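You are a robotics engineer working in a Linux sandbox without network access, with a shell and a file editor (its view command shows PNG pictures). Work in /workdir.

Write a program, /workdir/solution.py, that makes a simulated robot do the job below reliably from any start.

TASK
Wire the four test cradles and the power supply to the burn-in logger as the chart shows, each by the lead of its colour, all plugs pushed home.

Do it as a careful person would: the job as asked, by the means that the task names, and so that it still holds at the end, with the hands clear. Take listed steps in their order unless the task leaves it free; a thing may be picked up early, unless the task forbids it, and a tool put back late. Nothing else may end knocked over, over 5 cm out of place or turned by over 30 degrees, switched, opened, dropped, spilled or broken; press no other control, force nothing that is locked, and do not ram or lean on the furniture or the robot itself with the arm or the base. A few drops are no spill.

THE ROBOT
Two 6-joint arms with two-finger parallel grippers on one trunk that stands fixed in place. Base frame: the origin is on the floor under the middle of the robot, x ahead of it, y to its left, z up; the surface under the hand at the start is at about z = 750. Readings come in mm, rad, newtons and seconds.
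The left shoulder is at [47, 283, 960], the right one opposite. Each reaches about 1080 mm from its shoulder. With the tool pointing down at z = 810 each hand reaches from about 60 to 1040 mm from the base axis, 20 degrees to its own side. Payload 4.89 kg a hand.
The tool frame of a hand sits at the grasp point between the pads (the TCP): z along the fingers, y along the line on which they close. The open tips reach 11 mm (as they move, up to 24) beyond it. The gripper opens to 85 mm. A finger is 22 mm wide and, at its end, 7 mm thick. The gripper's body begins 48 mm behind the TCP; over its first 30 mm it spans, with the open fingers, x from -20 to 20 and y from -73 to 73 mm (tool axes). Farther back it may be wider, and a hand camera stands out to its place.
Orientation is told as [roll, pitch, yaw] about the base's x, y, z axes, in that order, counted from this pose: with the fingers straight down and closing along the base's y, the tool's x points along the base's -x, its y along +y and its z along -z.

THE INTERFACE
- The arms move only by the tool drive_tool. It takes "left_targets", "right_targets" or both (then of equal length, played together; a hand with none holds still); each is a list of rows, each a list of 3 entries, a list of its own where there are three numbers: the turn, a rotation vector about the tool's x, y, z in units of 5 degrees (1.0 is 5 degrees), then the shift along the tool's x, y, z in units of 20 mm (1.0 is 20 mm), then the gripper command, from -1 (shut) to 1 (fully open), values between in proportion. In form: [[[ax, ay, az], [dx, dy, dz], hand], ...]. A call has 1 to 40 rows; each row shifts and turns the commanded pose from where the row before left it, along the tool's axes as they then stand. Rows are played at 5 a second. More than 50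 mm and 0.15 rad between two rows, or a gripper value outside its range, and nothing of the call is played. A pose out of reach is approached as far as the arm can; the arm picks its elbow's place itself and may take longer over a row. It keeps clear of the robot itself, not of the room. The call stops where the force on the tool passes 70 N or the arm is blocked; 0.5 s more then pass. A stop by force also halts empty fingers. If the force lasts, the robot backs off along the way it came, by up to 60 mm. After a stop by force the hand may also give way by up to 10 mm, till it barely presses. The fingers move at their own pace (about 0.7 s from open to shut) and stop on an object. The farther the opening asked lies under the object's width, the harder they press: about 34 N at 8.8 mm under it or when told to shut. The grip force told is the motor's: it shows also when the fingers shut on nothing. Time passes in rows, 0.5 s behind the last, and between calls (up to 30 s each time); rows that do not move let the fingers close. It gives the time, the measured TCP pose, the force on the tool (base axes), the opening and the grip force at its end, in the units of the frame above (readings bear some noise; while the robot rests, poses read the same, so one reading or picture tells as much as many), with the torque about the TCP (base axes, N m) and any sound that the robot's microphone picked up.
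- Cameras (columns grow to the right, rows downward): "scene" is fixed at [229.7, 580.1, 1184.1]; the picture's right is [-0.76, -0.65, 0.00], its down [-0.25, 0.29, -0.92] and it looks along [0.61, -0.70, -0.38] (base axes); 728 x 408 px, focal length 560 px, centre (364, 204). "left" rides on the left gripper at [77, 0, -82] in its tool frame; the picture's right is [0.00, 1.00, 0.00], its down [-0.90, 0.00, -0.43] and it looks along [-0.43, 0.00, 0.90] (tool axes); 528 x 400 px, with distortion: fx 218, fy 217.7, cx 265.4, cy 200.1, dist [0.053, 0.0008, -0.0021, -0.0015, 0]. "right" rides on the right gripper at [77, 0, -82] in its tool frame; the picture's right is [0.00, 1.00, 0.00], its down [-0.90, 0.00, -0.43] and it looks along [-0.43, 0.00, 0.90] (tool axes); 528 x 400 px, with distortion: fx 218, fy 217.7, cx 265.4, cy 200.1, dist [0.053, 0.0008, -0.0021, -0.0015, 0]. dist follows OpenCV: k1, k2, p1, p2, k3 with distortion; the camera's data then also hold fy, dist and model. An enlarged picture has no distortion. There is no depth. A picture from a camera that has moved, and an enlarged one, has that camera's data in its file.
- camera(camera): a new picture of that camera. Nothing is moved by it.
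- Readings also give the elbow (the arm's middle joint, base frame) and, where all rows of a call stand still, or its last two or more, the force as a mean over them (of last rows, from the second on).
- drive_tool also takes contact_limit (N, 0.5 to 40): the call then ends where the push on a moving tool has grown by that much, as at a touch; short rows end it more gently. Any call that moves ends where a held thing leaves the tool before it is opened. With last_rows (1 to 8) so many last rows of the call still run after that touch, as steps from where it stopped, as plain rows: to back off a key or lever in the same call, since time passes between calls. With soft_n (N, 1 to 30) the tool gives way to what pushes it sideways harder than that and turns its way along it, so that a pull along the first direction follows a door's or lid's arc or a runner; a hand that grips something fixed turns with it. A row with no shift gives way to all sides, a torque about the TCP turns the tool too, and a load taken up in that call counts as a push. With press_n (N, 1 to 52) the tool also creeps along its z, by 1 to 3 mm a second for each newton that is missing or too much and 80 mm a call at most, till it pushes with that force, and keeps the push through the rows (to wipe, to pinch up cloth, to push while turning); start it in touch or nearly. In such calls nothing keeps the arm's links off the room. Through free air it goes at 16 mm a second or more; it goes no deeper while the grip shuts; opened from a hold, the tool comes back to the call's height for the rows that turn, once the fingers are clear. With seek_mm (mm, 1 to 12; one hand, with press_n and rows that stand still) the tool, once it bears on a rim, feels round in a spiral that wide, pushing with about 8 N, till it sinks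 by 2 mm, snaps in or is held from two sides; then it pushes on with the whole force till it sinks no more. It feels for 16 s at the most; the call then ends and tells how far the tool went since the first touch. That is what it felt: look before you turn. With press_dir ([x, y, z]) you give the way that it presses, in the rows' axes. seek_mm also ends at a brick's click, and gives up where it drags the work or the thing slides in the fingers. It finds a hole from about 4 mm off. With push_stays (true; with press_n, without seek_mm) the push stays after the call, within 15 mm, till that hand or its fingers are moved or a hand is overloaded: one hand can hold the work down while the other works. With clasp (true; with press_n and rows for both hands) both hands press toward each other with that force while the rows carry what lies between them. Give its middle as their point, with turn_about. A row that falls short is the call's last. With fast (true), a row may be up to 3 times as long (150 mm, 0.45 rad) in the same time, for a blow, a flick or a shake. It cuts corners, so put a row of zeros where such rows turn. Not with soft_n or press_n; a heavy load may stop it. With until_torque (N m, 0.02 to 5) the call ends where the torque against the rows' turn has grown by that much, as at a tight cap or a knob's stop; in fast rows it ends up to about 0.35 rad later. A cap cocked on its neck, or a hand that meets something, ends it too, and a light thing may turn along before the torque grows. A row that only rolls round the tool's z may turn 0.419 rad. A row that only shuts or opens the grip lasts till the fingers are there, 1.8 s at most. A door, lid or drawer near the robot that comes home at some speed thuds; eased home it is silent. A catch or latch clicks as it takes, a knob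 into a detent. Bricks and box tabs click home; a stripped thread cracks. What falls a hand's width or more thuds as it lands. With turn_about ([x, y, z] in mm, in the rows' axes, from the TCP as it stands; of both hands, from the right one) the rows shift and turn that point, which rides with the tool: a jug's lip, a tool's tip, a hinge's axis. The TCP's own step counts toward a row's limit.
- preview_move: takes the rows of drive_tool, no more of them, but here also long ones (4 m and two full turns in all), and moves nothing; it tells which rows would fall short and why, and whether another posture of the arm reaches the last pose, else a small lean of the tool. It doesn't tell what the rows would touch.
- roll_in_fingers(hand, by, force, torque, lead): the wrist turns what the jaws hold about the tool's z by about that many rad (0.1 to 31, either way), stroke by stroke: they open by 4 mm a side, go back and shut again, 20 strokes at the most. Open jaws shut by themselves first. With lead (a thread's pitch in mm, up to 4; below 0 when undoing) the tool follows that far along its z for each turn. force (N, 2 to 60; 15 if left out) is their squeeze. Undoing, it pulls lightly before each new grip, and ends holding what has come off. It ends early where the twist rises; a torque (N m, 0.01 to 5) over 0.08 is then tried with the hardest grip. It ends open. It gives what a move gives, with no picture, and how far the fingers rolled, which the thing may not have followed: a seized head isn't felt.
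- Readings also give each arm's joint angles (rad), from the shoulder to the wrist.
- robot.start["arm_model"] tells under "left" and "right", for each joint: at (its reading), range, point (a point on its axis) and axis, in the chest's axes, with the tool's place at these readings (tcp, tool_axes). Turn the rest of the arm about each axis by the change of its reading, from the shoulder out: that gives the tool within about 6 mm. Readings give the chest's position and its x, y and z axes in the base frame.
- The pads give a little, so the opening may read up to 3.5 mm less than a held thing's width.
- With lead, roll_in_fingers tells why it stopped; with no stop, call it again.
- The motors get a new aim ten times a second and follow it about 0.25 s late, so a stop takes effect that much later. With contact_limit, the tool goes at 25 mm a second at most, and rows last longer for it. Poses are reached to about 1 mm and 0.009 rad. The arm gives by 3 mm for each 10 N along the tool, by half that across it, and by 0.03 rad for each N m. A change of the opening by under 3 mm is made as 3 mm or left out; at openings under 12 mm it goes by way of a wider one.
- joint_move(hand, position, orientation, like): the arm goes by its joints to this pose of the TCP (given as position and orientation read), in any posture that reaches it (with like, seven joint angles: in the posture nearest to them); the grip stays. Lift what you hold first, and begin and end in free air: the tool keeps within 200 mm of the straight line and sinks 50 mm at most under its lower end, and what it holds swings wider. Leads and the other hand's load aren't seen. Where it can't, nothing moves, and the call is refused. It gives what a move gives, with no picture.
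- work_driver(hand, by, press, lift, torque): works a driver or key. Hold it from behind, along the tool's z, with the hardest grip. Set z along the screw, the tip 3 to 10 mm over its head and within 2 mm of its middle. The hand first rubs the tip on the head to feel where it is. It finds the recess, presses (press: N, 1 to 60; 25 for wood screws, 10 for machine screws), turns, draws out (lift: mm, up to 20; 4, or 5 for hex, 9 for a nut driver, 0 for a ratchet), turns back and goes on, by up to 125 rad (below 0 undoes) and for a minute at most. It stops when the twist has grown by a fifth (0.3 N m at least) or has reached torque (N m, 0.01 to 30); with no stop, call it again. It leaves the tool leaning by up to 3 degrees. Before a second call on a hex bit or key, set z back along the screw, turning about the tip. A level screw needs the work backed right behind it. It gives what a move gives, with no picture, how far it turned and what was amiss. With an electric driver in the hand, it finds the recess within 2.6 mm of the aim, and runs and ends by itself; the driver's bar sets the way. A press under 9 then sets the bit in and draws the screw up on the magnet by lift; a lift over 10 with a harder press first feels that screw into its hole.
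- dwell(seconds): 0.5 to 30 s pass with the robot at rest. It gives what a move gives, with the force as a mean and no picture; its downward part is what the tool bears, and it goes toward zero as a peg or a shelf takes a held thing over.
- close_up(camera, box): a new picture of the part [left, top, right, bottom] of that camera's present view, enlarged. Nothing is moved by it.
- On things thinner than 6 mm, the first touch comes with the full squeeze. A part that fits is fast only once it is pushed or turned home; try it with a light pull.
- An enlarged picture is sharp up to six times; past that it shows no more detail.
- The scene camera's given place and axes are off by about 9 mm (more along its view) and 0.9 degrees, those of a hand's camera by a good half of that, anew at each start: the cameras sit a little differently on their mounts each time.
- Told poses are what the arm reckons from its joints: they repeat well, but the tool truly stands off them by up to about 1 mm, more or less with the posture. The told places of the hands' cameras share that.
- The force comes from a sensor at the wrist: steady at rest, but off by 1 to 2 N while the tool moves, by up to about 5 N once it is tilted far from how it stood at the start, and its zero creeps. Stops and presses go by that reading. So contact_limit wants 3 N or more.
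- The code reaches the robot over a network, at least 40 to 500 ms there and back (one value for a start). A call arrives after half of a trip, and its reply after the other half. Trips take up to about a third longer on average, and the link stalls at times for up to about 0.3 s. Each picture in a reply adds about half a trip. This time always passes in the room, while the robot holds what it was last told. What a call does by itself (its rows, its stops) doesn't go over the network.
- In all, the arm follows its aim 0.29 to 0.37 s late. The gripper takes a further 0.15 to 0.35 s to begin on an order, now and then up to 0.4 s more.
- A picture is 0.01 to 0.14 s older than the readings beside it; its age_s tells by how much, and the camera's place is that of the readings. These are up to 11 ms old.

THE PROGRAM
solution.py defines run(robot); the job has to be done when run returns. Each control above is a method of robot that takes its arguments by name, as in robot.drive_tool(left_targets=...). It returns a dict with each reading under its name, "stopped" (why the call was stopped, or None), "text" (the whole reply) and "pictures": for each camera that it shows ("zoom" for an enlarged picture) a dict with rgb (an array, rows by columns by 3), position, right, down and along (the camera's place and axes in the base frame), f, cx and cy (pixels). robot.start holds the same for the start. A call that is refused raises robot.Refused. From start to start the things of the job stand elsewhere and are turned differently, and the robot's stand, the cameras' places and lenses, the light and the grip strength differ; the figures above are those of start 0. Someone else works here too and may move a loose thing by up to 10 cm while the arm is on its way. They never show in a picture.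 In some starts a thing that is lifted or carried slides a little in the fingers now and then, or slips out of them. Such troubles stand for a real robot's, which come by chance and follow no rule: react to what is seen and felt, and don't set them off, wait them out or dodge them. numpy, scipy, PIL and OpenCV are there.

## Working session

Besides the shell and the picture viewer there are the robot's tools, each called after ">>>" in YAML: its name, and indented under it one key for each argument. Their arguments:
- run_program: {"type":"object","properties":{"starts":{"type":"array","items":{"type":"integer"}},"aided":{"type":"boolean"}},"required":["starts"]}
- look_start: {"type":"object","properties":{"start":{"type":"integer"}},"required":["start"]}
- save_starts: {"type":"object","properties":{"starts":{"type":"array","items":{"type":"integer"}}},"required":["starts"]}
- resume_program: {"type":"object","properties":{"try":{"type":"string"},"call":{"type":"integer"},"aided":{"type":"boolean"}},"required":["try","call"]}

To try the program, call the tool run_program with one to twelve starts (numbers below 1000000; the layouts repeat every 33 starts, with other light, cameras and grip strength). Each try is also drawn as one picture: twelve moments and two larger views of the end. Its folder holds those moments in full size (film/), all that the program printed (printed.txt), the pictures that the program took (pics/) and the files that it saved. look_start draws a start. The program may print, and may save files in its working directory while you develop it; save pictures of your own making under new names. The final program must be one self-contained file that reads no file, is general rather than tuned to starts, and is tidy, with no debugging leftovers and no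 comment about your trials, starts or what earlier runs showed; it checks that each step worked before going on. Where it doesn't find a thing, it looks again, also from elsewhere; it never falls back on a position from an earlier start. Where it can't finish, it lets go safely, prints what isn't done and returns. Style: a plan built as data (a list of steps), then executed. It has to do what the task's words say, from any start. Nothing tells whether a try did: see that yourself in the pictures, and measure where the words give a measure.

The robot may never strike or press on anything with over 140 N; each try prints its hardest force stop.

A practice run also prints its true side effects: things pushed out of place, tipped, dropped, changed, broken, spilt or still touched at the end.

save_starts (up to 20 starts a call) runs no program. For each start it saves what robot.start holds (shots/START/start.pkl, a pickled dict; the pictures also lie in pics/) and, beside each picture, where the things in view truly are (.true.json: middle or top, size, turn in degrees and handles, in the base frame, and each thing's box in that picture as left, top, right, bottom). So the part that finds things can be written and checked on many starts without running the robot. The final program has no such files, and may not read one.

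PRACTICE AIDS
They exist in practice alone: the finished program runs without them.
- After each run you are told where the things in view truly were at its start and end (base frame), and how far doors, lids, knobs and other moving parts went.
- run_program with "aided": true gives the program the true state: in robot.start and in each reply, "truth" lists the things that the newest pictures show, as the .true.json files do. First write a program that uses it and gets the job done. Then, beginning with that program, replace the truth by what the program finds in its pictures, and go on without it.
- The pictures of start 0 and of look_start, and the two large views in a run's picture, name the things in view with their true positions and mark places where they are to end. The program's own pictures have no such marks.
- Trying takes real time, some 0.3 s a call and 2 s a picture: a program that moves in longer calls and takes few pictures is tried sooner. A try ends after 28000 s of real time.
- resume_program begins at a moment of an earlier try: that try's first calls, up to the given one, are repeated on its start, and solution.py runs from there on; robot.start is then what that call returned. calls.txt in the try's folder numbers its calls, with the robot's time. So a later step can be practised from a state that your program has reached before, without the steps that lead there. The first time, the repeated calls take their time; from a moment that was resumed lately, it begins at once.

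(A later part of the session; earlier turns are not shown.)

>>> run_program:
  starts: [524,525,526,527,528,529,530,531,532,533,534,535]

```text
start 524: the program ran to its end; ended at 838 s after 416 calls; force stops 0; side effects: none; picture: runs/037_start524/film.png
truly, at the start (base frame, mm): black lead middle [822.0, 98.0, 752.0]; round black plug middle [813.0, 320.0, 754.0], turned 2.0 degrees; round black plug middle [830.0, -123.0, 754.0], turned -178.0 degrees; red lead middle [765.0, 36.0, 752.0]; narrow red plug middle [758.0, 257.0, 754.0], turned 2.0 degrees; wide red plug middle [771.0, -185.0, 754.0], turned -178.0 degrees; blue lead middle [779.0, 119.0, 752.0]; narrow blue plug middle [768.0, 339.0, 754.0], turned 3.0 degrees; wide blue plug middle [789.0, -102.0, 754.0], turned -177.0 degrees; yellow lead middle [675.0, 11.0, 752.0]; wide yellow plug middle [699.0, 231.0, 754.0], turned -6.0 degrees; narrow yellow plug middle [650.0, -208.0, 754.0], turned 174.0 degrees; white lead middle [656.0, 144.0, 752.0]; wide white plug middle [666.0, 365.0, 754.0], turned -2.0 degrees; narrow white plug middle [648.0, -76.0, 754.0], turned 178.0 degrees; scroll wheel middle [921.0, 310.0, 830.0], turned to -0.0 degrees (shut 0.0, open 360.0)
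truly, at the end (base frame, mm): black lead middle [757.0, 257.0, 769.0]; round black plug middle [842.0, 410.0, 791.0], turned -90.0 degrees; round black plug middle [842.0, 105.0, 792.0], turned -90.0 degrees; red lead middle [752.0, 164.0, 769.0]; narrow red plug middle [840.0, 309.0, 792.0], turned -90.0 degrees; wide red plug middle [841.0, 22.0, 792.0], turned -90.0 degrees; blue lead middle [730.0, 127.0, 769.0]; narrow blue plug middle [840.0, 205.0, 792.0], turned -90.0 degrees; wide blue plug middle [841.0, 60.0, 791.0], turned -90.0 degrees; yellow lead middle [727.0, -101.0, 771.0]; wide yellow plug middle [841.0, -56.0, 792.0], turned -90.0 degrees; narrow yellow plug middle [840.0, -155.0, 792.0], turned -90.0 degrees; white lead middle [741.0, -138.0, 770.0]; wide white plug middle [841.0, -17.0, 792.0], turned -90.0 degrees; narrow white plug middle [840.0, -260.0, 792.0], turned -90.0 degrees; scroll wheel middle [921.0, 310.0, 830.0], turned to -0.0 degrees (shut 0.0, open 360.0)
truly, parts that move: scroll wheel turns from 0 (shut) to 360 (open) degrees: -0 at the start, -0 to -0 on the way, -0 at the end; right mouse button turns from 0 (shut) to 1 (open) degrees: -0 at the start, -0 to -0 on the way, -0 at the end; left mouse button turns from 0 (shut) to 1 (open) degrees: -0 at the start, -0 to -0 on the way, -0 at the end; yellow thumb button slides from 0 (shut) to 1 (open) mm: -0 at the start, -0 to -0 on the way, -0 at the end

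start 525: the program ran to its end; ended at 777 s after 390 calls; force stops 0; side effects: none; picture: runs/037_start525/film.png
truly, at the start (base frame, mm): black lead middle [818.0, -74.0, 752.0]; round black plug middle [815.0, 148.0, 754.0], turned 1.0 degrees; round black plug middle [821.0, -295.0, 754.0], turned -179.0 degrees; red lead middle [788.0, -151.0, 752.0]; narrow red plug middle [763.0, 68.0, 754.0], turned 6.0 degrees; wide red plug middle [811.0, -371.0, 754.0], turned -174.0 degrees; blue lead middle [707.0, -79.0, 753.0]; narrow blue plug middle [651.0, 133.0, 754.0], turned 7.0 degrees; wide blue plug middle [778.0, -288.0, 754.0], turned -161.0 degrees; yellow lead middle [728.0, -147.0, 752.0]; wide yellow plug middle [707.0, 73.0, 754.0], turned 5.0 degrees; narrow yellow plug middle [747.0, -366.0, 754.0], turned -170.0 degrees; white lead middle [673.0, -13.0, 753.0]; wide white plug middle [695.0, 206.0, 754.0], turned -1.0 degrees; narrow white plug middle [688.0, -228.0, 754.0], turned -166.0 degrees
truly, at the end (base frame, mm): black lead middle [758.0, 157.0, 769.0]; round black plug middle [842.0, 310.0, 792.0], turned -90.0 degrees; round black plug middle [842.0, 5.0, 792.0], turned -90.0 degrees; red lead middle [752.0, 64.0, 769.0]; narrow red plug middle [840.0, 209.0, 792.0], turned -90.0 degrees; wide red plug middle [841.0, -78.0, 792.0], turned -90.0 degrees; blue lead middle [730.0, 27.0, 770.0]; narrow blue plug middle [840.0, 104.0, 792.0], turned -90.0 degrees; wide blue plug middle [841.0, -39.0, 792.0], turned -90.0 degrees; yellow lead middle [728.0, -203.0, 769.0]; wide yellow plug middle [841.0, -156.0, 792.0], turned -90.0 degrees; narrow yellow plug middle [840.0, -255.0, 792.0], turned -90.0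 degrees; white lead middle [740.0, -235.0, 773.0]; wide white plug middle [841.0, -117.0, 792.0], turned -90.0 degrees; narrow white plug middle [840.0, -360.0, 792.0], turned -90.0 degrees; scroll wheel middle [920.0, -255.0, 830.0], turned to -0.0 degrees (shut 0.0, open 360.0)
truly, parts that move: scroll wheel turns from 0 (shut) to 360 (open) degrees: -0 at the start, -0 to -0 on the way, -0 at the end; right mouse button turns from 0 (shut) to 1 (open) degrees: -0 at the start, -0 to -0 on the way, -0 at the end; left mouse button turns from 0 (shut) to 1 (open) degrees: -0 at the start, -0 to -0 on the way, -0 at the end

start 526: the program ran to its end; ended at 812 s after 388 calls; force stops 0; side effects: none; picture: runs/037_start526/film.png
truly, at the start (base frame, mm): black lead middle [812.0, -1.0, 752.0]; round black plug middle [817.0, 221.0, 754.0], turned -1.0 degrees; round black plug middle [808.0, -222.0, 754.0], turned 179.0 degrees; red lead middle [763.0, -60.0, 752.0]; narrow red plug middle [762.0, 160.0, 754.0], turned 0.0 degrees; wide red plug middle [763.0, -282.0, 754.0], turned -180.0 degrees; blue lead middle [690.0, 1.0, 755.0]; narrow blue plug middle [723.0, 217.0, 755.0], turned -2.0 degrees; wide blue plug middle [644.0, -214.0, 754.0], turned 172.0 degrees; yellow lead middle [684.0, -107.0, 752.0]; wide yellow plug middle [717.0, 111.0, 754.0], turned -3.0 degrees; narrow yellow plug middle [646.0, -323.0, 754.0], turned 175.0 degrees; white lead middle [668.0, -69.0, 753.0]; wide white plug middle [650.0, 151.0, 754.0], turned 5.0 degrees; narrow white plug middle [688.0, -288.0, 754.0], turned -175.0 degrees; scroll wheel middle [920.0, -360.0, 830.0], turned to -0.0 degrees (shut 0.0, open 360.0)
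truly, at the end (base frame, mm): black lead middle [757.0, 157.0, 769.0]; round black plug middle [842.0, 310.0, 792.0], turned -90.0 degrees; round black plug middle [842.0, 5.0, 792.0], turned -90.0 degrees; red lead middle [752.0, 64.0, 768.0]; narrow red plug middle [840.0, 209.0, 791.0], turned -90.0 degrees; wide red plug middle [841.0, -78.0, 792.0], turned -90.0 degrees; blue lead middle [730.0, 27.0, 770.0]; narrow blue plug middle [840.0, 104.0, 792.0], turned -90.0 degrees; wide blue plug middle [841.0, -39.0, 792.0], turned -90.0 degrees; yellow lead middle [727.0, -204.0, 769.0]; wide yellow plug middle [841.0, -156.0, 792.0], turned -90.0 degrees; narrow yellow plug middle [840.0, -255.0, 792.0], turned -90.0 degrees; white lead middle [740.0, -235.0, 773.0]; wide white plug middle [841.0, -117.0, 792.0], turned -90.0 degrees; narrow white plug middle [840.0, -361.0, 791.0], turned -90.0 degrees; scroll wheel middle [921.0, 210.0, 830.0], turned to -0.0 degrees (shut 0.0, open 360.0)
truly, parts that move: scroll wheel turns from 0 (shut) to 360 (open) degrees: -0 at the start, -0 to -0 on the way, -0 at the end; right mouse button turns from 0 (shut) to 1 (open) degrees: -0 at the start, -0 to -0 on the way, -0 at the end; left mouse button turns from 0 (shut) to 1 (open) degrees: -0 at the start, -0 to -0 on the way, -0 at the end; yellow thumb button slides from 0 (shut) to 1 (open) mm: -0 at the start, -0 to -0 on the way, -0 at the end

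start 527: the program ran to its end; ended at 974 s after 430 calls; force stops 0; side effects: none; picture: runs/037_start527/film.png
truly, at the start (base frame, mm): black lead middle [771.0, 106.0, 753.0]; round black plug middle [785.0, 326.0, 754.0], turned 2.0 degrees; round black plug middle [715.0, -106.0, 754.0], turned 159.0 degrees; red lead middle [812.0, 28.0, 753.0]; narrow red plug middle [816.0, 248.0, 754.0], turned -2.0 degrees; wide red plug middle [832.0, -191.0, 754.0], turned -167.0 degrees; blue lead middle [810.0, -50.0, 752.0]; narrow blue plug middle [828.0, 169.0, 754.0], turned -5.0 degrees; wide blue plug middle [786.0, -269.0, 754.0], turned 175.0 degrees; yellow lead middle [754.0, 13.0, 752.0]; wide yellow plug middle [754.0, 234.0, 754.0], turned 0.0 degrees; narrow yellow plug middle [753.0, -208.0, 754.0], turned 180.0 degrees; white lead middle [657.0, 90.0, 752.0]; wide white plug middle [677.0, 311.0, 754.0], turned -5.0 degrees; narrow white plug middle [638.0, -129.0, 754.0], turned 175.0 degrees
truly, at the end (base frame, mm): black lead middle [758.0, 207.0, 769.0]; round black plug middle [842.0, 360.0, 792.0], turned -90.0 degrees; round black plug middle [842.0, 55.0, 792.0], turned -90.0 degrees; red lead middle [752.0, 114.0, 769.0]; narrow red plug middle [840.0, 260.0, 792.0], turned -90.0 degrees; wide red plug middle [841.0, -28.0, 792.0], turned -90.0 degrees; blue lead middle [730.0, 76.0, 770.0]; narrow blue plug middle [840.0, 155.0, 792.0], turned -90.0 degrees; wide blue plug middle [841.0, 10.0, 792.0], turned -90.0 degrees; yellow lead middle [727.0, -152.0, 771.0]; wide yellow plug middle [841.0, -106.0, 792.0], turned -90.0 degrees; narrow yellow plug middle [840.0, -205.0, 792.0], turned -90.0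 degrees; white lead middle [741.0, -188.0, 770.0]; wide white plug middle [841.0, -67.0, 792.0], turned -90.0 degrees; narrow white plug middle [840.0, -310.0, 792.0], turned -90.0 degrees; scroll wheel middle [921.0, 260.0, 830.0], turned to -0.0 degrees (shut 0.0, open 360.0)
truly, parts that move: scroll wheel turns from 0 (shut) to 360 (open) degrees: -0 at the start, -0 to -0 on the way, -0 at the end; right mouse button turns from 0 (shut) to 1 (open) degrees: -0 at the start, -0 to -0 on the way, -0 at the end; left mouse button turns from 0 (shut) to 1 (open) degrees: -0 at the start, -0 to -0 on the way, -0 at the end; yellow thumb button slides from 0 (shut) to 1 (open) mm: -0 at the start, -0 to -0 on the way, -0 at the end

start 528: the program ran to its end; ended at 783 s after 377 calls; force stops 0; side effects: none; picture: runs/037_start528/film.png
truly, at the start (base frame, mm): black lead middle [814.0, 78.0, 752.0]; round black plug middle [809.0, 299.0, 754.0], turned 1.0 degrees; round black plug middle [820.0, -144.0, 754.0], turned -179.0 degrees; red lead middle [782.0, 10.0, 752.0]; narrow red plug middle [781.0, 230.0, 754.0], turned 0.0 degrees; wide red plug middle [782.0, -211.0, 754.0], turned -180.0 degrees; blue lead middle [731.0, 3.0, 752.0]; narrow blue plug middle [736.0, 223.0, 754.0], turned -1.0 degrees; wide blue plug middle [725.0, -219.0, 754.0], turned 179.0 degrees; yellow lead middle [699.0, -151.0, 752.0]; wide yellow plug middle [712.0, 70.0, 754.0], turned -3.0 degrees; narrow yellow plug middle [686.0, -371.0, 754.0], turned 177.0 degrees; white lead middle [632.0, -48.0, 752.0]; wide white plug middle [629.0, 174.0, 754.0], turned 1.0 degrees; narrow white plug middle [636.0, -268.0, 754.0], turned -179.0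 degrees
truly, at the end (base frame, mm): black lead middle [757.0, 157.0, 769.0]; round black plug middle [842.0, 310.0, 792.0], turned -90.0 degrees; round black plug middle [842.0, 5.0, 792.0], turned -90.0 degrees; red lead middle [752.0, 64.0, 769.0]; narrow red plug middle [840.0, 209.0, 792.0], turned -90.0 degrees; wide red plug middle [841.0, -78.0, 792.0], turned -90.0 degrees; blue lead middle [730.0, 27.0, 770.0]; narrow blue plug middle [840.0, 104.0, 792.0], turned -90.0 degrees; wide blue plug middle [841.0, -39.0, 792.0], turned -90.0 degrees; yellow lead middle [727.0, -204.0, 769.0]; wide yellow plug middle [841.0, -156.0, 792.0], turned -90.0 degrees; narrow yellow plug middle [840.0, -255.0, 792.0], turned -90.0 degrees; white lead middle [740.0, -235.0, 774.0]; wide white plug middle [841.0, -117.0, 792.0], turned -90.0 degrees; narrow white plug middle [840.0, -360.0, 792.0], turned -90.0 degrees; scroll wheel middle [921.0, 210.0, 830.0], turned to -0.0 degrees (shut 0.0, open 360.0)
truly, parts that move: scroll wheel turns from 0 (shut) to 360 (open) degrees: -0 at the start, -0 to -0 on the way, -0 at the end; right mouse button turns from 0 (shut) to 1 (open) degrees: -0 at the start, -0 to -0 on the way, -0 at the end; left mouse button turns from 0 (shut) to 1 (open) degrees: -0 at the start, -0 to -0 on the way, -0 at the end

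start 529: the program ran to its end; ended at 893 s after 410 calls; force stops 0; side effects: none; picture: runs/037_start529/film.png
truly, at the start (base frame, mm): black lead middle [815.0, 6.0, 752.0]; round black plug middle [831.0, 227.0, 754.0], turned -4.0 degrees; round black plug middle [798.0, -215.0, 754.0], turned 176.0 degrees; red lead middle [776.0, -114.0, 753.0]; narrow red plug middle [741.0, 102.0, 755.0], turned 18.0 degrees; wide red plug middle [784.0, -335.0, 754.0], turned -179.0 degrees; blue lead middle [773.0, 84.0, 752.0]; narrow blue plug middle [818.0, 299.0, 754.0], turned -12.0 degrees; wide blue plug middle [727.0, -133.0, 754.0], turned 168.0 degrees; yellow lead middle [670.0, -135.0, 753.0]; wide yellow plug middle [629.0, 81.0, 754.0], turned 1.0 degrees; narrow yellow plug middle [712.0, -350.0, 754.0], turned -169.0 degrees; white lead middle [662.0, 10.0, 752.0]; wide white plug middle [674.0, 229.0, 754.0], turned -3.0 degrees; narrow white plug middle [649.0, -208.0, 754.0], turned -175.0 degrees; scroll wheel middle [920.0, -255.0, 830.0], turned to -0.0 degrees (shut 0.0, open 360.0)
truly, at the end (base frame, mm): black lead middle [757.0, 157.0, 769.0]; round black plug middle [842.0, 310.0, 792.0], turned -90.0 degrees; round black plug middle [842.0, 5.0, 792.0], turned -90.0 degrees; red lead middle [752.0, 64.0, 768.0]; narrow red plug middle [840.0, 209.0, 792.0], turned -90.0 degrees; wide red plug middle [841.0, -78.0, 791.0], turned -90.0 degrees; blue lead middle [730.0, 27.0, 770.0]; narrow blue plug middle [840.0, 104.0, 792.0], turned -90.0 degrees; wide blue plug middle [841.0, -39.0, 792.0], turned -90.0 degrees; yellow lead middle [727.0, -201.0, 771.0]; wide yellow plug middle [841.0, -156.0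, 792.0], turned -90.0 degrees; narrow yellow plug middle [840.0, -255.0, 792.0], turned -90.0 degrees; white lead middle [741.0, -237.0, 770.0]; wide white plug middle [841.0, -117.0, 792.0], turned -90.0 degrees; narrow white plug middle [840.0, -360.0, 792.0], turned -90.0 degrees; scroll wheel middle [920.0, -255.0, 830.0], turned to -0.0 degrees (shut 0.0, open 360.0)
truly, parts that move: scroll wheel turns from 0 (shut) to 360 (open) degrees: -0 at the start, -0 to -0 on the way, -0 at the end; right mouse button turns from 0 (shut) to 1 (open) degrees: -0 at the start, -0 to -0 on the way, -0 at the end; left mouse button turns from 0 (shut) to 1 (open) degrees: -0 at the start, -0 to -0 on the way, -0 at the end

start 530: the program ran to its end; ended at 896 s after 382 calls; force stops 0; side effects: none; picture: runs/037_start530/film.png
truly, at the start (base frame, mm): black lead middle [792.0, 25.0, 753.0]; round black plug middle [773.0, 244.0, 755.0], turned 2.0 degrees; round black plug middle [788.0, -194.0, 754.0], turned -180.0 degrees; red lead middle [812.0, -179.0, 752.0]; narrow red plug middle [818.0, 41.0, 754.0], turned -2.0 degrees; wide red plug middle [804.0, -400.0, 754.0], turned 178.0 degrees; blue lead middle [766.0, 81.0, 752.0]; narrow blue plug middle [798.0, 299.0, 754.0], turned -5.0 degrees; wide blue plug middle [740.0, -138.0, 754.0], turned 172.0 degrees; yellow lead middle [696.0, -203.0, 752.0]; wide yellow plug middle [703.0, 19.0, 754.0], turned -2.0 degrees; narrow yellow plug middle [688.0, -423.0, 754.0], turned 178.0 degrees; white lead middle [670.0, -33.0, 752.0]; wide white plug middle [692.0, 188.0, 754.0], turned -5.0 degrees; narrow white plug middle [649.0, -252.0, 754.0], turned 175.0 degrees;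 scroll wheel middle [921.0, 210.0, 830.0], turned to -0.0 degrees (shut 0.0, open 360.0)
truly, at the end (base frame, mm): black lead middle [758.0, 157.0, 769.0]; round black plug middle [842.0, 310.0, 792.0], turned -90.0 degrees; round black plug middle [842.0, 5.0, 792.0], turned -90.0 degrees; red lead middle [752.0, 65.0, 769.0]; narrow red plug middle [840.0, 209.0, 792.0], turned -90.0 degrees; wide red plug middle [841.0, -78.0, 792.0], turned -90.0 degrees; blue lead middle [730.0, 26.0, 770.0]; narrow blue plug middle [840.0, 104.0, 792.0], turned -90.0 degrees; wide blue plug middle [841.0, -39.0, 792.0], turned -90.0 degrees; yellow lead middle [727.0, -202.0, 771.0]; wide yellow plug middle [841.0, -156.0, 792.0], turned -90.0 degrees; narrow yellow plug middle [840.0, -255.0, 792.0], turned -90.0 degrees; white lead middle [741.0, -238.0, 769.0]; wide white plug middle [841.0, -117.0, 791.0], turned -90.0 degrees; narrow white plug middle [840.0, -360.0, 792.0], turned -90.0 degrees; scroll wheel middle [921.0, 210.0, 830.0], turned to -0.0 degrees (shut 0.0, open 360.0)
truly, parts that move: scroll wheel turns from 0 (shut) to 360 (open) degrees: -0 at the start, -0 to -0 on the way, -0 at the end; right mouse button turns from 0 (shut) to 1 (open) degrees: -0 at the start, -0 to -0 on the way, -0 at the end; left mouse button turns from 0 (shut) to 1 (open) degrees: -0 at the start, -0 to -0 on the way, -0 at the end; yellow thumb button slides from 0 (shut) to 1 (open) mm: -0 at the start, -0 to -0 on the way, -0 at the end

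start 531: the program ran to its end; ended at 767 s after 407 calls; force stops 0; side effects: none; picture: runs/037_start531/film.png
truly, at the start (base frame, mm): black lead middle [793.0, 33.0, 753.0]; round black plug middle [782.0, 254.0, 754.0], turned 4.0 degrees; round black plug middle [805.0, -188.0, 755.0], turned -175.0 degrees; red lead middle [775.0, -57.0, 752.0]; narrow red plug middle [746.0, 160.0, 754.0], turned 15.0 degrees; wide red plug middle [792.0, -278.0, 754.0], turned 179.0 degrees; blue lead middle [727.0, -2.0, 752.0]; narrow blue plug middle [720.0, 219.0, 754.0], turned 2.0 degrees; wide blue plug middle [733.0, -223.0, 754.0], turned -178.0 degrees; yellow lead middle [778.0, -156.0, 753.0]; wide yellow plug middle [822.0, 58.0, 754.0], turned -8.0 degrees; narrow yellow plug middle [756.0, -369.0, 754.0], turned -170.0 degrees; white lead middle [645.0, -73.0, 752.0]; wide white plug middle [678.0, 146.0, 754.0], turned -8.0 degrees; narrow white plug middle [613.0, -291.0, 754.0], turned 172.0 degrees; scroll wheel middle [920.0, -255.0, 830.0], turned to -0.0 degrees (shut 0.0, open 360.0)
truly, at the end (base frame, mm): black lead middle [756.0, 155.0, 771.0]; round black plug middle [842.0, 310.0, 792.0], turned -90.0 degrees; round black plug middle [842.0, 5.0, 792.0], turned -90.0 degrees; red lead middle [752.0, 66.0, 768.0]; narrow red plug middle [840.0, 210.0, 792.0], turned -90.0 degrees; wide red plug middle [841.0, -78.0, 792.0], turned -90.0 degrees; blue lead middle [730.0, 27.0, 770.0]; narrow blue plug middle [840.0, 104.0, 792.0], turned -90.0 degrees; wide blue plug middle [841.0, -39.0, 792.0], turned -90.0 degrees; yellow lead middle [727.0, -202.0, 771.0]; wide yellow plug middle [841.0, -156.0,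 792.0], turned -90.0 degrees; narrow yellow plug middle [840.0, -255.0, 792.0], turned -90.0 degrees; white lead middle [741.0, -237.0, 770.0]; wide white plug middle [841.0, -117.0, 792.0], turned -90.0 degrees; narrow white plug middle [840.0, -361.0, 792.0], turned -90.0 degrees; scroll wheel middle [920.0, -255.0, 830.0], turned to -0.0 degrees (shut 0.0, open 360.0)
truly, parts that move: scroll wheel turns from 0 (shut) to 360 (open) degrees: -0 at the start, -0 to -0 on the way, -0 at the end; right mouse button turns from 0 (shut) to 1 (open) degrees: -0 at the start, -0 to -0 on the way, -0 at the end; left mouse button turns from 0 (shut) to 1 (open) degrees: -0 at the start, -0 to -0 on the way, -0 at the end

start 532: the program ran to its end; ended at 784 s after 405 calls; force stops 0; side effects: none; picture: runs/037_start532/film.png
truly, at the start (base frame, mm): black lead middle [814.0, 89.0, 752.0]; round black plug middle [807.0, 311.0, 754.0], turned 2.0 degrees; round black plug middle [820.0, -132.0, 754.0], turned -178.0 degrees; red lead middle [799.0, 0.0, 752.0]; narrow red plug middle [776.0, 219.0, 754.0], turned 6.0 degrees; wide red plug middle [821.0, -220.0, 754.0], turned -174.0 degrees; blue lead middle [672.0, -21.0, 753.0]; narrow blue plug middle [718.0, 193.0, 754.0], turned -14.0 degrees; wide blue plug middle [644.0, -240.0, 754.0], turned 170.0 degrees; yellow lead middle [731.0, -139.0, 752.0]; wide yellow plug middle [707.0, 81.0, 754.0], turned 13.0 degrees; narrow yellow plug middle [752.0, -358.0, 754.0], turned -174.0 degrees; white lead middle [663.0, -103.0, 752.0]; wide white plug middle [647.0, 116.0, 754.0], turned 5.0 degrees; narrow white plug middle [680.0, -321.0, 754.0], turned -180.0 degrees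; scroll wheel middle [920.0, -255.0, 830.0], turned to -0.0 degrees (shut 0.0, open 360.0)
truly, at the end (base frame, mm): black lead middle [758.0, 157.0, 769.0]; round black plug middle [842.0, 310.0, 792.0], turned -90.0 degrees; round black plug middle [842.0, 5.0, 792.0], turned -90.0 degrees; red lead middle [752.0, 64.0, 769.0]; narrow red plug middle [840.0, 209.0, 792.0], turned -90.0 degrees; wide red plug middle [841.0, -78.0, 792.0], turned -90.0 degrees; blue lead middle [730.0, 27.0, 770.0]; narrow blue plug middle [840.0, 104.0, 792.0], turned -90.0 degrees; wide blue plug middle [841.0, -39.0, 792.0], turned -90.0 degrees; yellow lead middle [727.0, -202.0, 771.0]; wide yellow plug middle [841.0, -156.0, 792.0], turned -90.0 degrees; narrow yellow plug middle [840.0, -255.0, 792.0], turned -90.0 degrees; white lead middle [741.0, -237.0, 770.0]; wide white plug middle [841.0, -117.0, 792.0], turned -90.0 degrees; narrow white plug middle [840.0, -360.0, 792.0], turned -90.0 degrees; scroll wheel middle [921.0, 210.0, 830.0], turned to -0.0 degrees (shut 0.0, open 360.0)
truly, parts that move: scroll wheel turns from 0 (shut) to 360 (open) degrees: -0 at the start, -0 to -0 on the way, -0 at the end; right mouse button turns from 0 (shut) to 1 (open) degrees: -0 at the start, -0 to -0 on the way, -0 at the end; left mouse button turns from 0 (shut) to 1 (open) degrees: -0 at the start, -0 to -0 on the way, -0 at the end

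start 533: the program ran to its end; ended at 813 s after 405 calls; force stops 0; side effects: none; picture: runs/037_start533/film.png
truly, at the start (base frame, mm): black lead middle [811.0, 41.0, 752.0]; round black plug middle [808.0, 263.0, 754.0], turned 0.0 degrees; round black plug middle [814.0, -180.0, 754.0], turned -179.0 degrees; red lead middle [772.0, -115.0, 753.0]; narrow red plug middle [779.0, 93.0, 754.0], turned -24.0 degrees; wide red plug middle [762.0, -330.0, 754.0], turned 174.0 degrees; blue lead middle [739.0, 48.0, 752.0]; narrow blue plug middle [739.0, 268.0, 754.0], turned 0.0 degrees; wide blue plug middle [734.0, -174.0, 757.0], turned 178.0 degrees; yellow lead middle [769.0, -64.0, 753.0]; wide yellow plug middle [822.0, 151.0, 755.0], turned -15.0 degrees; narrow yellow plug middle [716.0, -277.0, 754.0], turned 166.0 degrees; white lead middle [657.0, -75.0, 752.0]; wide white plug middle [678.0, 145.0, 754.0], turned -5.0 degrees; narrow white plug middle [636.0, -295.0, 754.0], turned 175.0 degrees; scroll wheel middle [921.0, 210.0, 830.0], turned to -0.0 degrees (shut 0.0, open 360.0)
truly, at the end (base frame, mm): black lead middle [757.0, 157.0, 769.0]; round black plug middle [842.0, 310.0, 792.0], turned -90.0 degrees; round black plug middle [842.0, 5.0, 792.0], turned -90.0 degrees; red lead middle [752.0, 64.0, 769.0]; narrow red plug middle [840.0, 209.0, 792.0], turned -90.0 degrees; wide red plug middle [841.0, -78.0, 792.0], turned -90.0 degrees; blue lead middle [730.0, 27.0, 770.0]; narrow blue plug middle [840.0, 104.0, 792.0], turned -90.0 degrees; wide blue plug middle [841.0, -39.0, 792.0], turned -90.0 degrees; yellow lead middle [727.0, -202.0, 770.0]; wide yellow plug middle [841.0, -156.0, 792.0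], turned -90.0 degrees; narrow yellow plug middle [840.0, -255.0, 792.0], turned -90.0 degrees; white lead middle [741.0, -237.0, 769.0]; wide white plug middle [841.0, -117.0, 792.0], turned -90.0 degrees; narrow white plug middle [840.0, -360.0, 791.0], turned -90.0 degrees; scroll wheel middle [920.0, -255.0, 830.0], turned to -0.0 degrees (shut 0.0, open 360.0)
truly, parts that move: scroll wheel turns from 0 (shut) to 360 (open) degrees: -0 at the start, -0 to -0 on the way, -0 at the end; right mouse button turns from 0 (shut) to 1 (open) degrees: -0 at the start, -0 to -0 on the way, -0 at the end; left mouse button turns from 0 (shut) to 1 (open) degrees: -0 at the start, -0 to -0 on the way, -0 at the end

start 534: the program ran to its end; ended at 719 s after 379 calls; force stops 0; side effects: none; picture: runs/037_start534/film.png
truly, at the start (base frame, mm): black lead middle [816.0, -109.0, 752.0]; round black plug middle [811.0, 112.0, 754.0], turned 1.0 degrees; round black plug middle [820.0, -331.0, 754.0], turned -179.0 degrees; red lead middle [773.0, -95.0, 752.0]; narrow red plug middle [772.0, 124.0, 754.0], turned -2.0 degrees; wide red plug middle [770.0, -315.0, 754.0], turned 180.0 degrees; blue lead middle [764.0, 22.0, 753.0]; narrow blue plug middle [801.0, 236.0, 754.0], turned -9.0 degrees; wide blue plug middle [734.0, -192.0, 754.0], turned -176.0 degrees; yellow lead middle [675.0, -135.0, 752.0]; wide yellow plug middle [627.0, 81.0, 754.0], turned 9.0 degrees; narrow yellow plug middle [721.0, -350.0, 754.0], turned -168.0 degrees; white lead middle [681.0, 28.0, 753.0]; wide white plug middle [737.0, 241.0, 754.0], turned -12.0 degrees; narrow white plug middle [641.0, -185.0, 754.0], turned -176.0 degrees; scroll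 wheel middle [920.0, 160.0, 830.0], turned to -0.0 degrees (shut 0.0, open 360.0)
truly, at the end (base frame, mm): black lead middle [757.0, 107.0, 770.0]; round black plug middle [842.0, 260.0, 792.0], turned -90.0 degrees; round black plug middle [842.0, -45.0, 792.0], turned -90.0 degrees; red lead middle [752.0, 15.0, 769.0]; narrow red plug middle [840.0, 160.0, 792.0], turned -90.0 degrees; wide red plug middle [841.0, -128.0, 792.0], turned -90.0 degrees; blue lead middle [730.0, -23.0, 770.0]; narrow blue plug middle [840.0, 55.0, 792.0], turned -90.0 degrees; wide blue plug middle [841.0, -89.0, 792.0], turned -90.0 degrees; yellow lead middle [728.0, -253.0, 769.0]; wide yellow plug middle [841.0, -206.0, 792.0], turned -90.0 degrees; narrow yellow plug middle [840.0, -305.0, 792.0], turned -90.0 degrees; white lead middle [740.0, -285.0, 774.0]; wide white plug middle [841.0, -167.0, 792.0], turned -90.0 degrees; narrow white plug middle [840.0, -410.0, 792.0], turned -90.0 degrees; scroll wheel middle [920.0, 160.0, 830.0], turned to -0.0 degrees (shut 0.0, open 360.0)
truly, parts that move: scroll wheel turns from 0 (shut) to 360 (open) degrees: -0 at the start, -0 to -0 on the way, -0 at the end; right mouse button turns from 0 (shut) to 1 (open) degrees: -0 at the start, -0 to -0 on the way, -0 at the end; left mouse button turns from 0 (shut) to 1 (open) degrees: -0 at the start, -0 to -0 on the way, -0 at the end

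start 535: the program ran to its end; ended at 822 s after 408 calls; force stops 0; side effects: none; picture: runs/037_start535/film.png
truly, at the start (base frame, mm): black lead middle [830.0, -38.0, 752.0]; round black plug middle [828.0, 184.0, 754.0], turned 0.0 degrees; round black plug middle [832.0, -260.0, 754.0], turned -180.0 degrees; red lead middle [796.0, 29.0, 752.0]; narrow red plug middle [816.0, 248.0, 754.0], turned -5.0 degrees; wide red plug middle [776.0, -192.0, 754.0], turned 175.0 degrees; blue lead middle [723.0, 62.0, 752.0]; narrow blue plug middle [715.0, 282.0, 754.0], turned 2.0 degrees; wide blue plug middle [730.0, -160.0, 754.0], turned -178.0 degrees; yellow lead middle [683.0, -185.0, 752.0]; wide yellow plug middle [710.0, 35.0, 754.0], turned -7.0 degrees; narrow yellow plug middle [656.0, -404.0, 754.0], turned 176.0 degrees; white lead middle [661.0, -90.0, 753.0]; wide white plug middle [637.0, 130.0, 754.0], turned 5.0 degrees; narrow white plug middle [723.0, -298.0, 754.0], turned -152.0 degrees; scroll wheel middle [921.0, 210.0, 830.0], turned to -0.0 degrees (shut 0.0, open 360.0)
truly, at the end (base frame, mm): black lead middle [758.0, 157.0, 769.0]; round black plug middle [842.0, 310.0, 792.0], turned -90.0 degrees; round black plug middle [842.0, 5.0, 792.0], turned -90.0 degrees; red lead middle [752.0, 64.0, 769.0]; narrow red plug middle [840.0, 209.0, 792.0], turned -90.0 degrees; wide red plug middle [841.0, -78.0, 792.0], turned -90.0 degrees; blue lead middle [730.0, 27.0, 769.0]; narrow blue plug middle [840.0, 104.0, 792.0], turned -90.0 degrees; wide blue plug middle [841.0, -39.0, 791.0], turned -90.0 degrees; yellow lead middle [727.0, -203.0, 769.0]; wide yellow plug middle [841.0, -156.0, 792.0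], turned -90.0 degrees; narrow yellow plug middle [840.0, -255.0, 792.0], turned -90.0 degrees; white lead middle [740.0, -235.0, 773.0]; wide white plug middle [841.0, -117.0, 792.0], turned -90.0 degrees; narrow white plug middle [840.0, -360.0, 791.0], turned -90.0 degrees; scroll wheel middle [921.0, 210.0, 830.0], turned to -0.0 degrees (shut 0.0, open 360.0)
truly, parts that move: scroll wheel turns from 0 (shut) to 360 (open) degrees: -0 at the start, -0 to -0 on the way, -0 at the end; right mouse button turns from 0 (shut) to 1 (open) degrees: -0 at the start, -0 to -0 on the way, -0 at the end; left mouse button turns from 0 (shut) to 1 (open) degrees: -0 at the start, -0 to -0 on the way, -0 at the end
```

```bash
cd /workdir; wc -c runs/037_*/printed.txt | tail -13; md5sum solution.py
```

```text
0 runs/037_start524/printed.txt
0 runs/037_start525/printed.txt
0 runs/037_start526/printed.txt
0 runs/037_start527/printed.txt
0 runs/037_start528/printed.txt
0 runs/037_start529/printed.txt
0 runs/037_start530/printed.txt
0 runs/037_start531/printed.txt
0 runs/037_start532/printed.txt
0 runs/037_start533/printed.txt
0 runs/037_start534/printed.txt
0 runs/037_start535/printed.txt
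0 total
75fdc526be3ae5b720bd5e09bb24562c  solution.py
```

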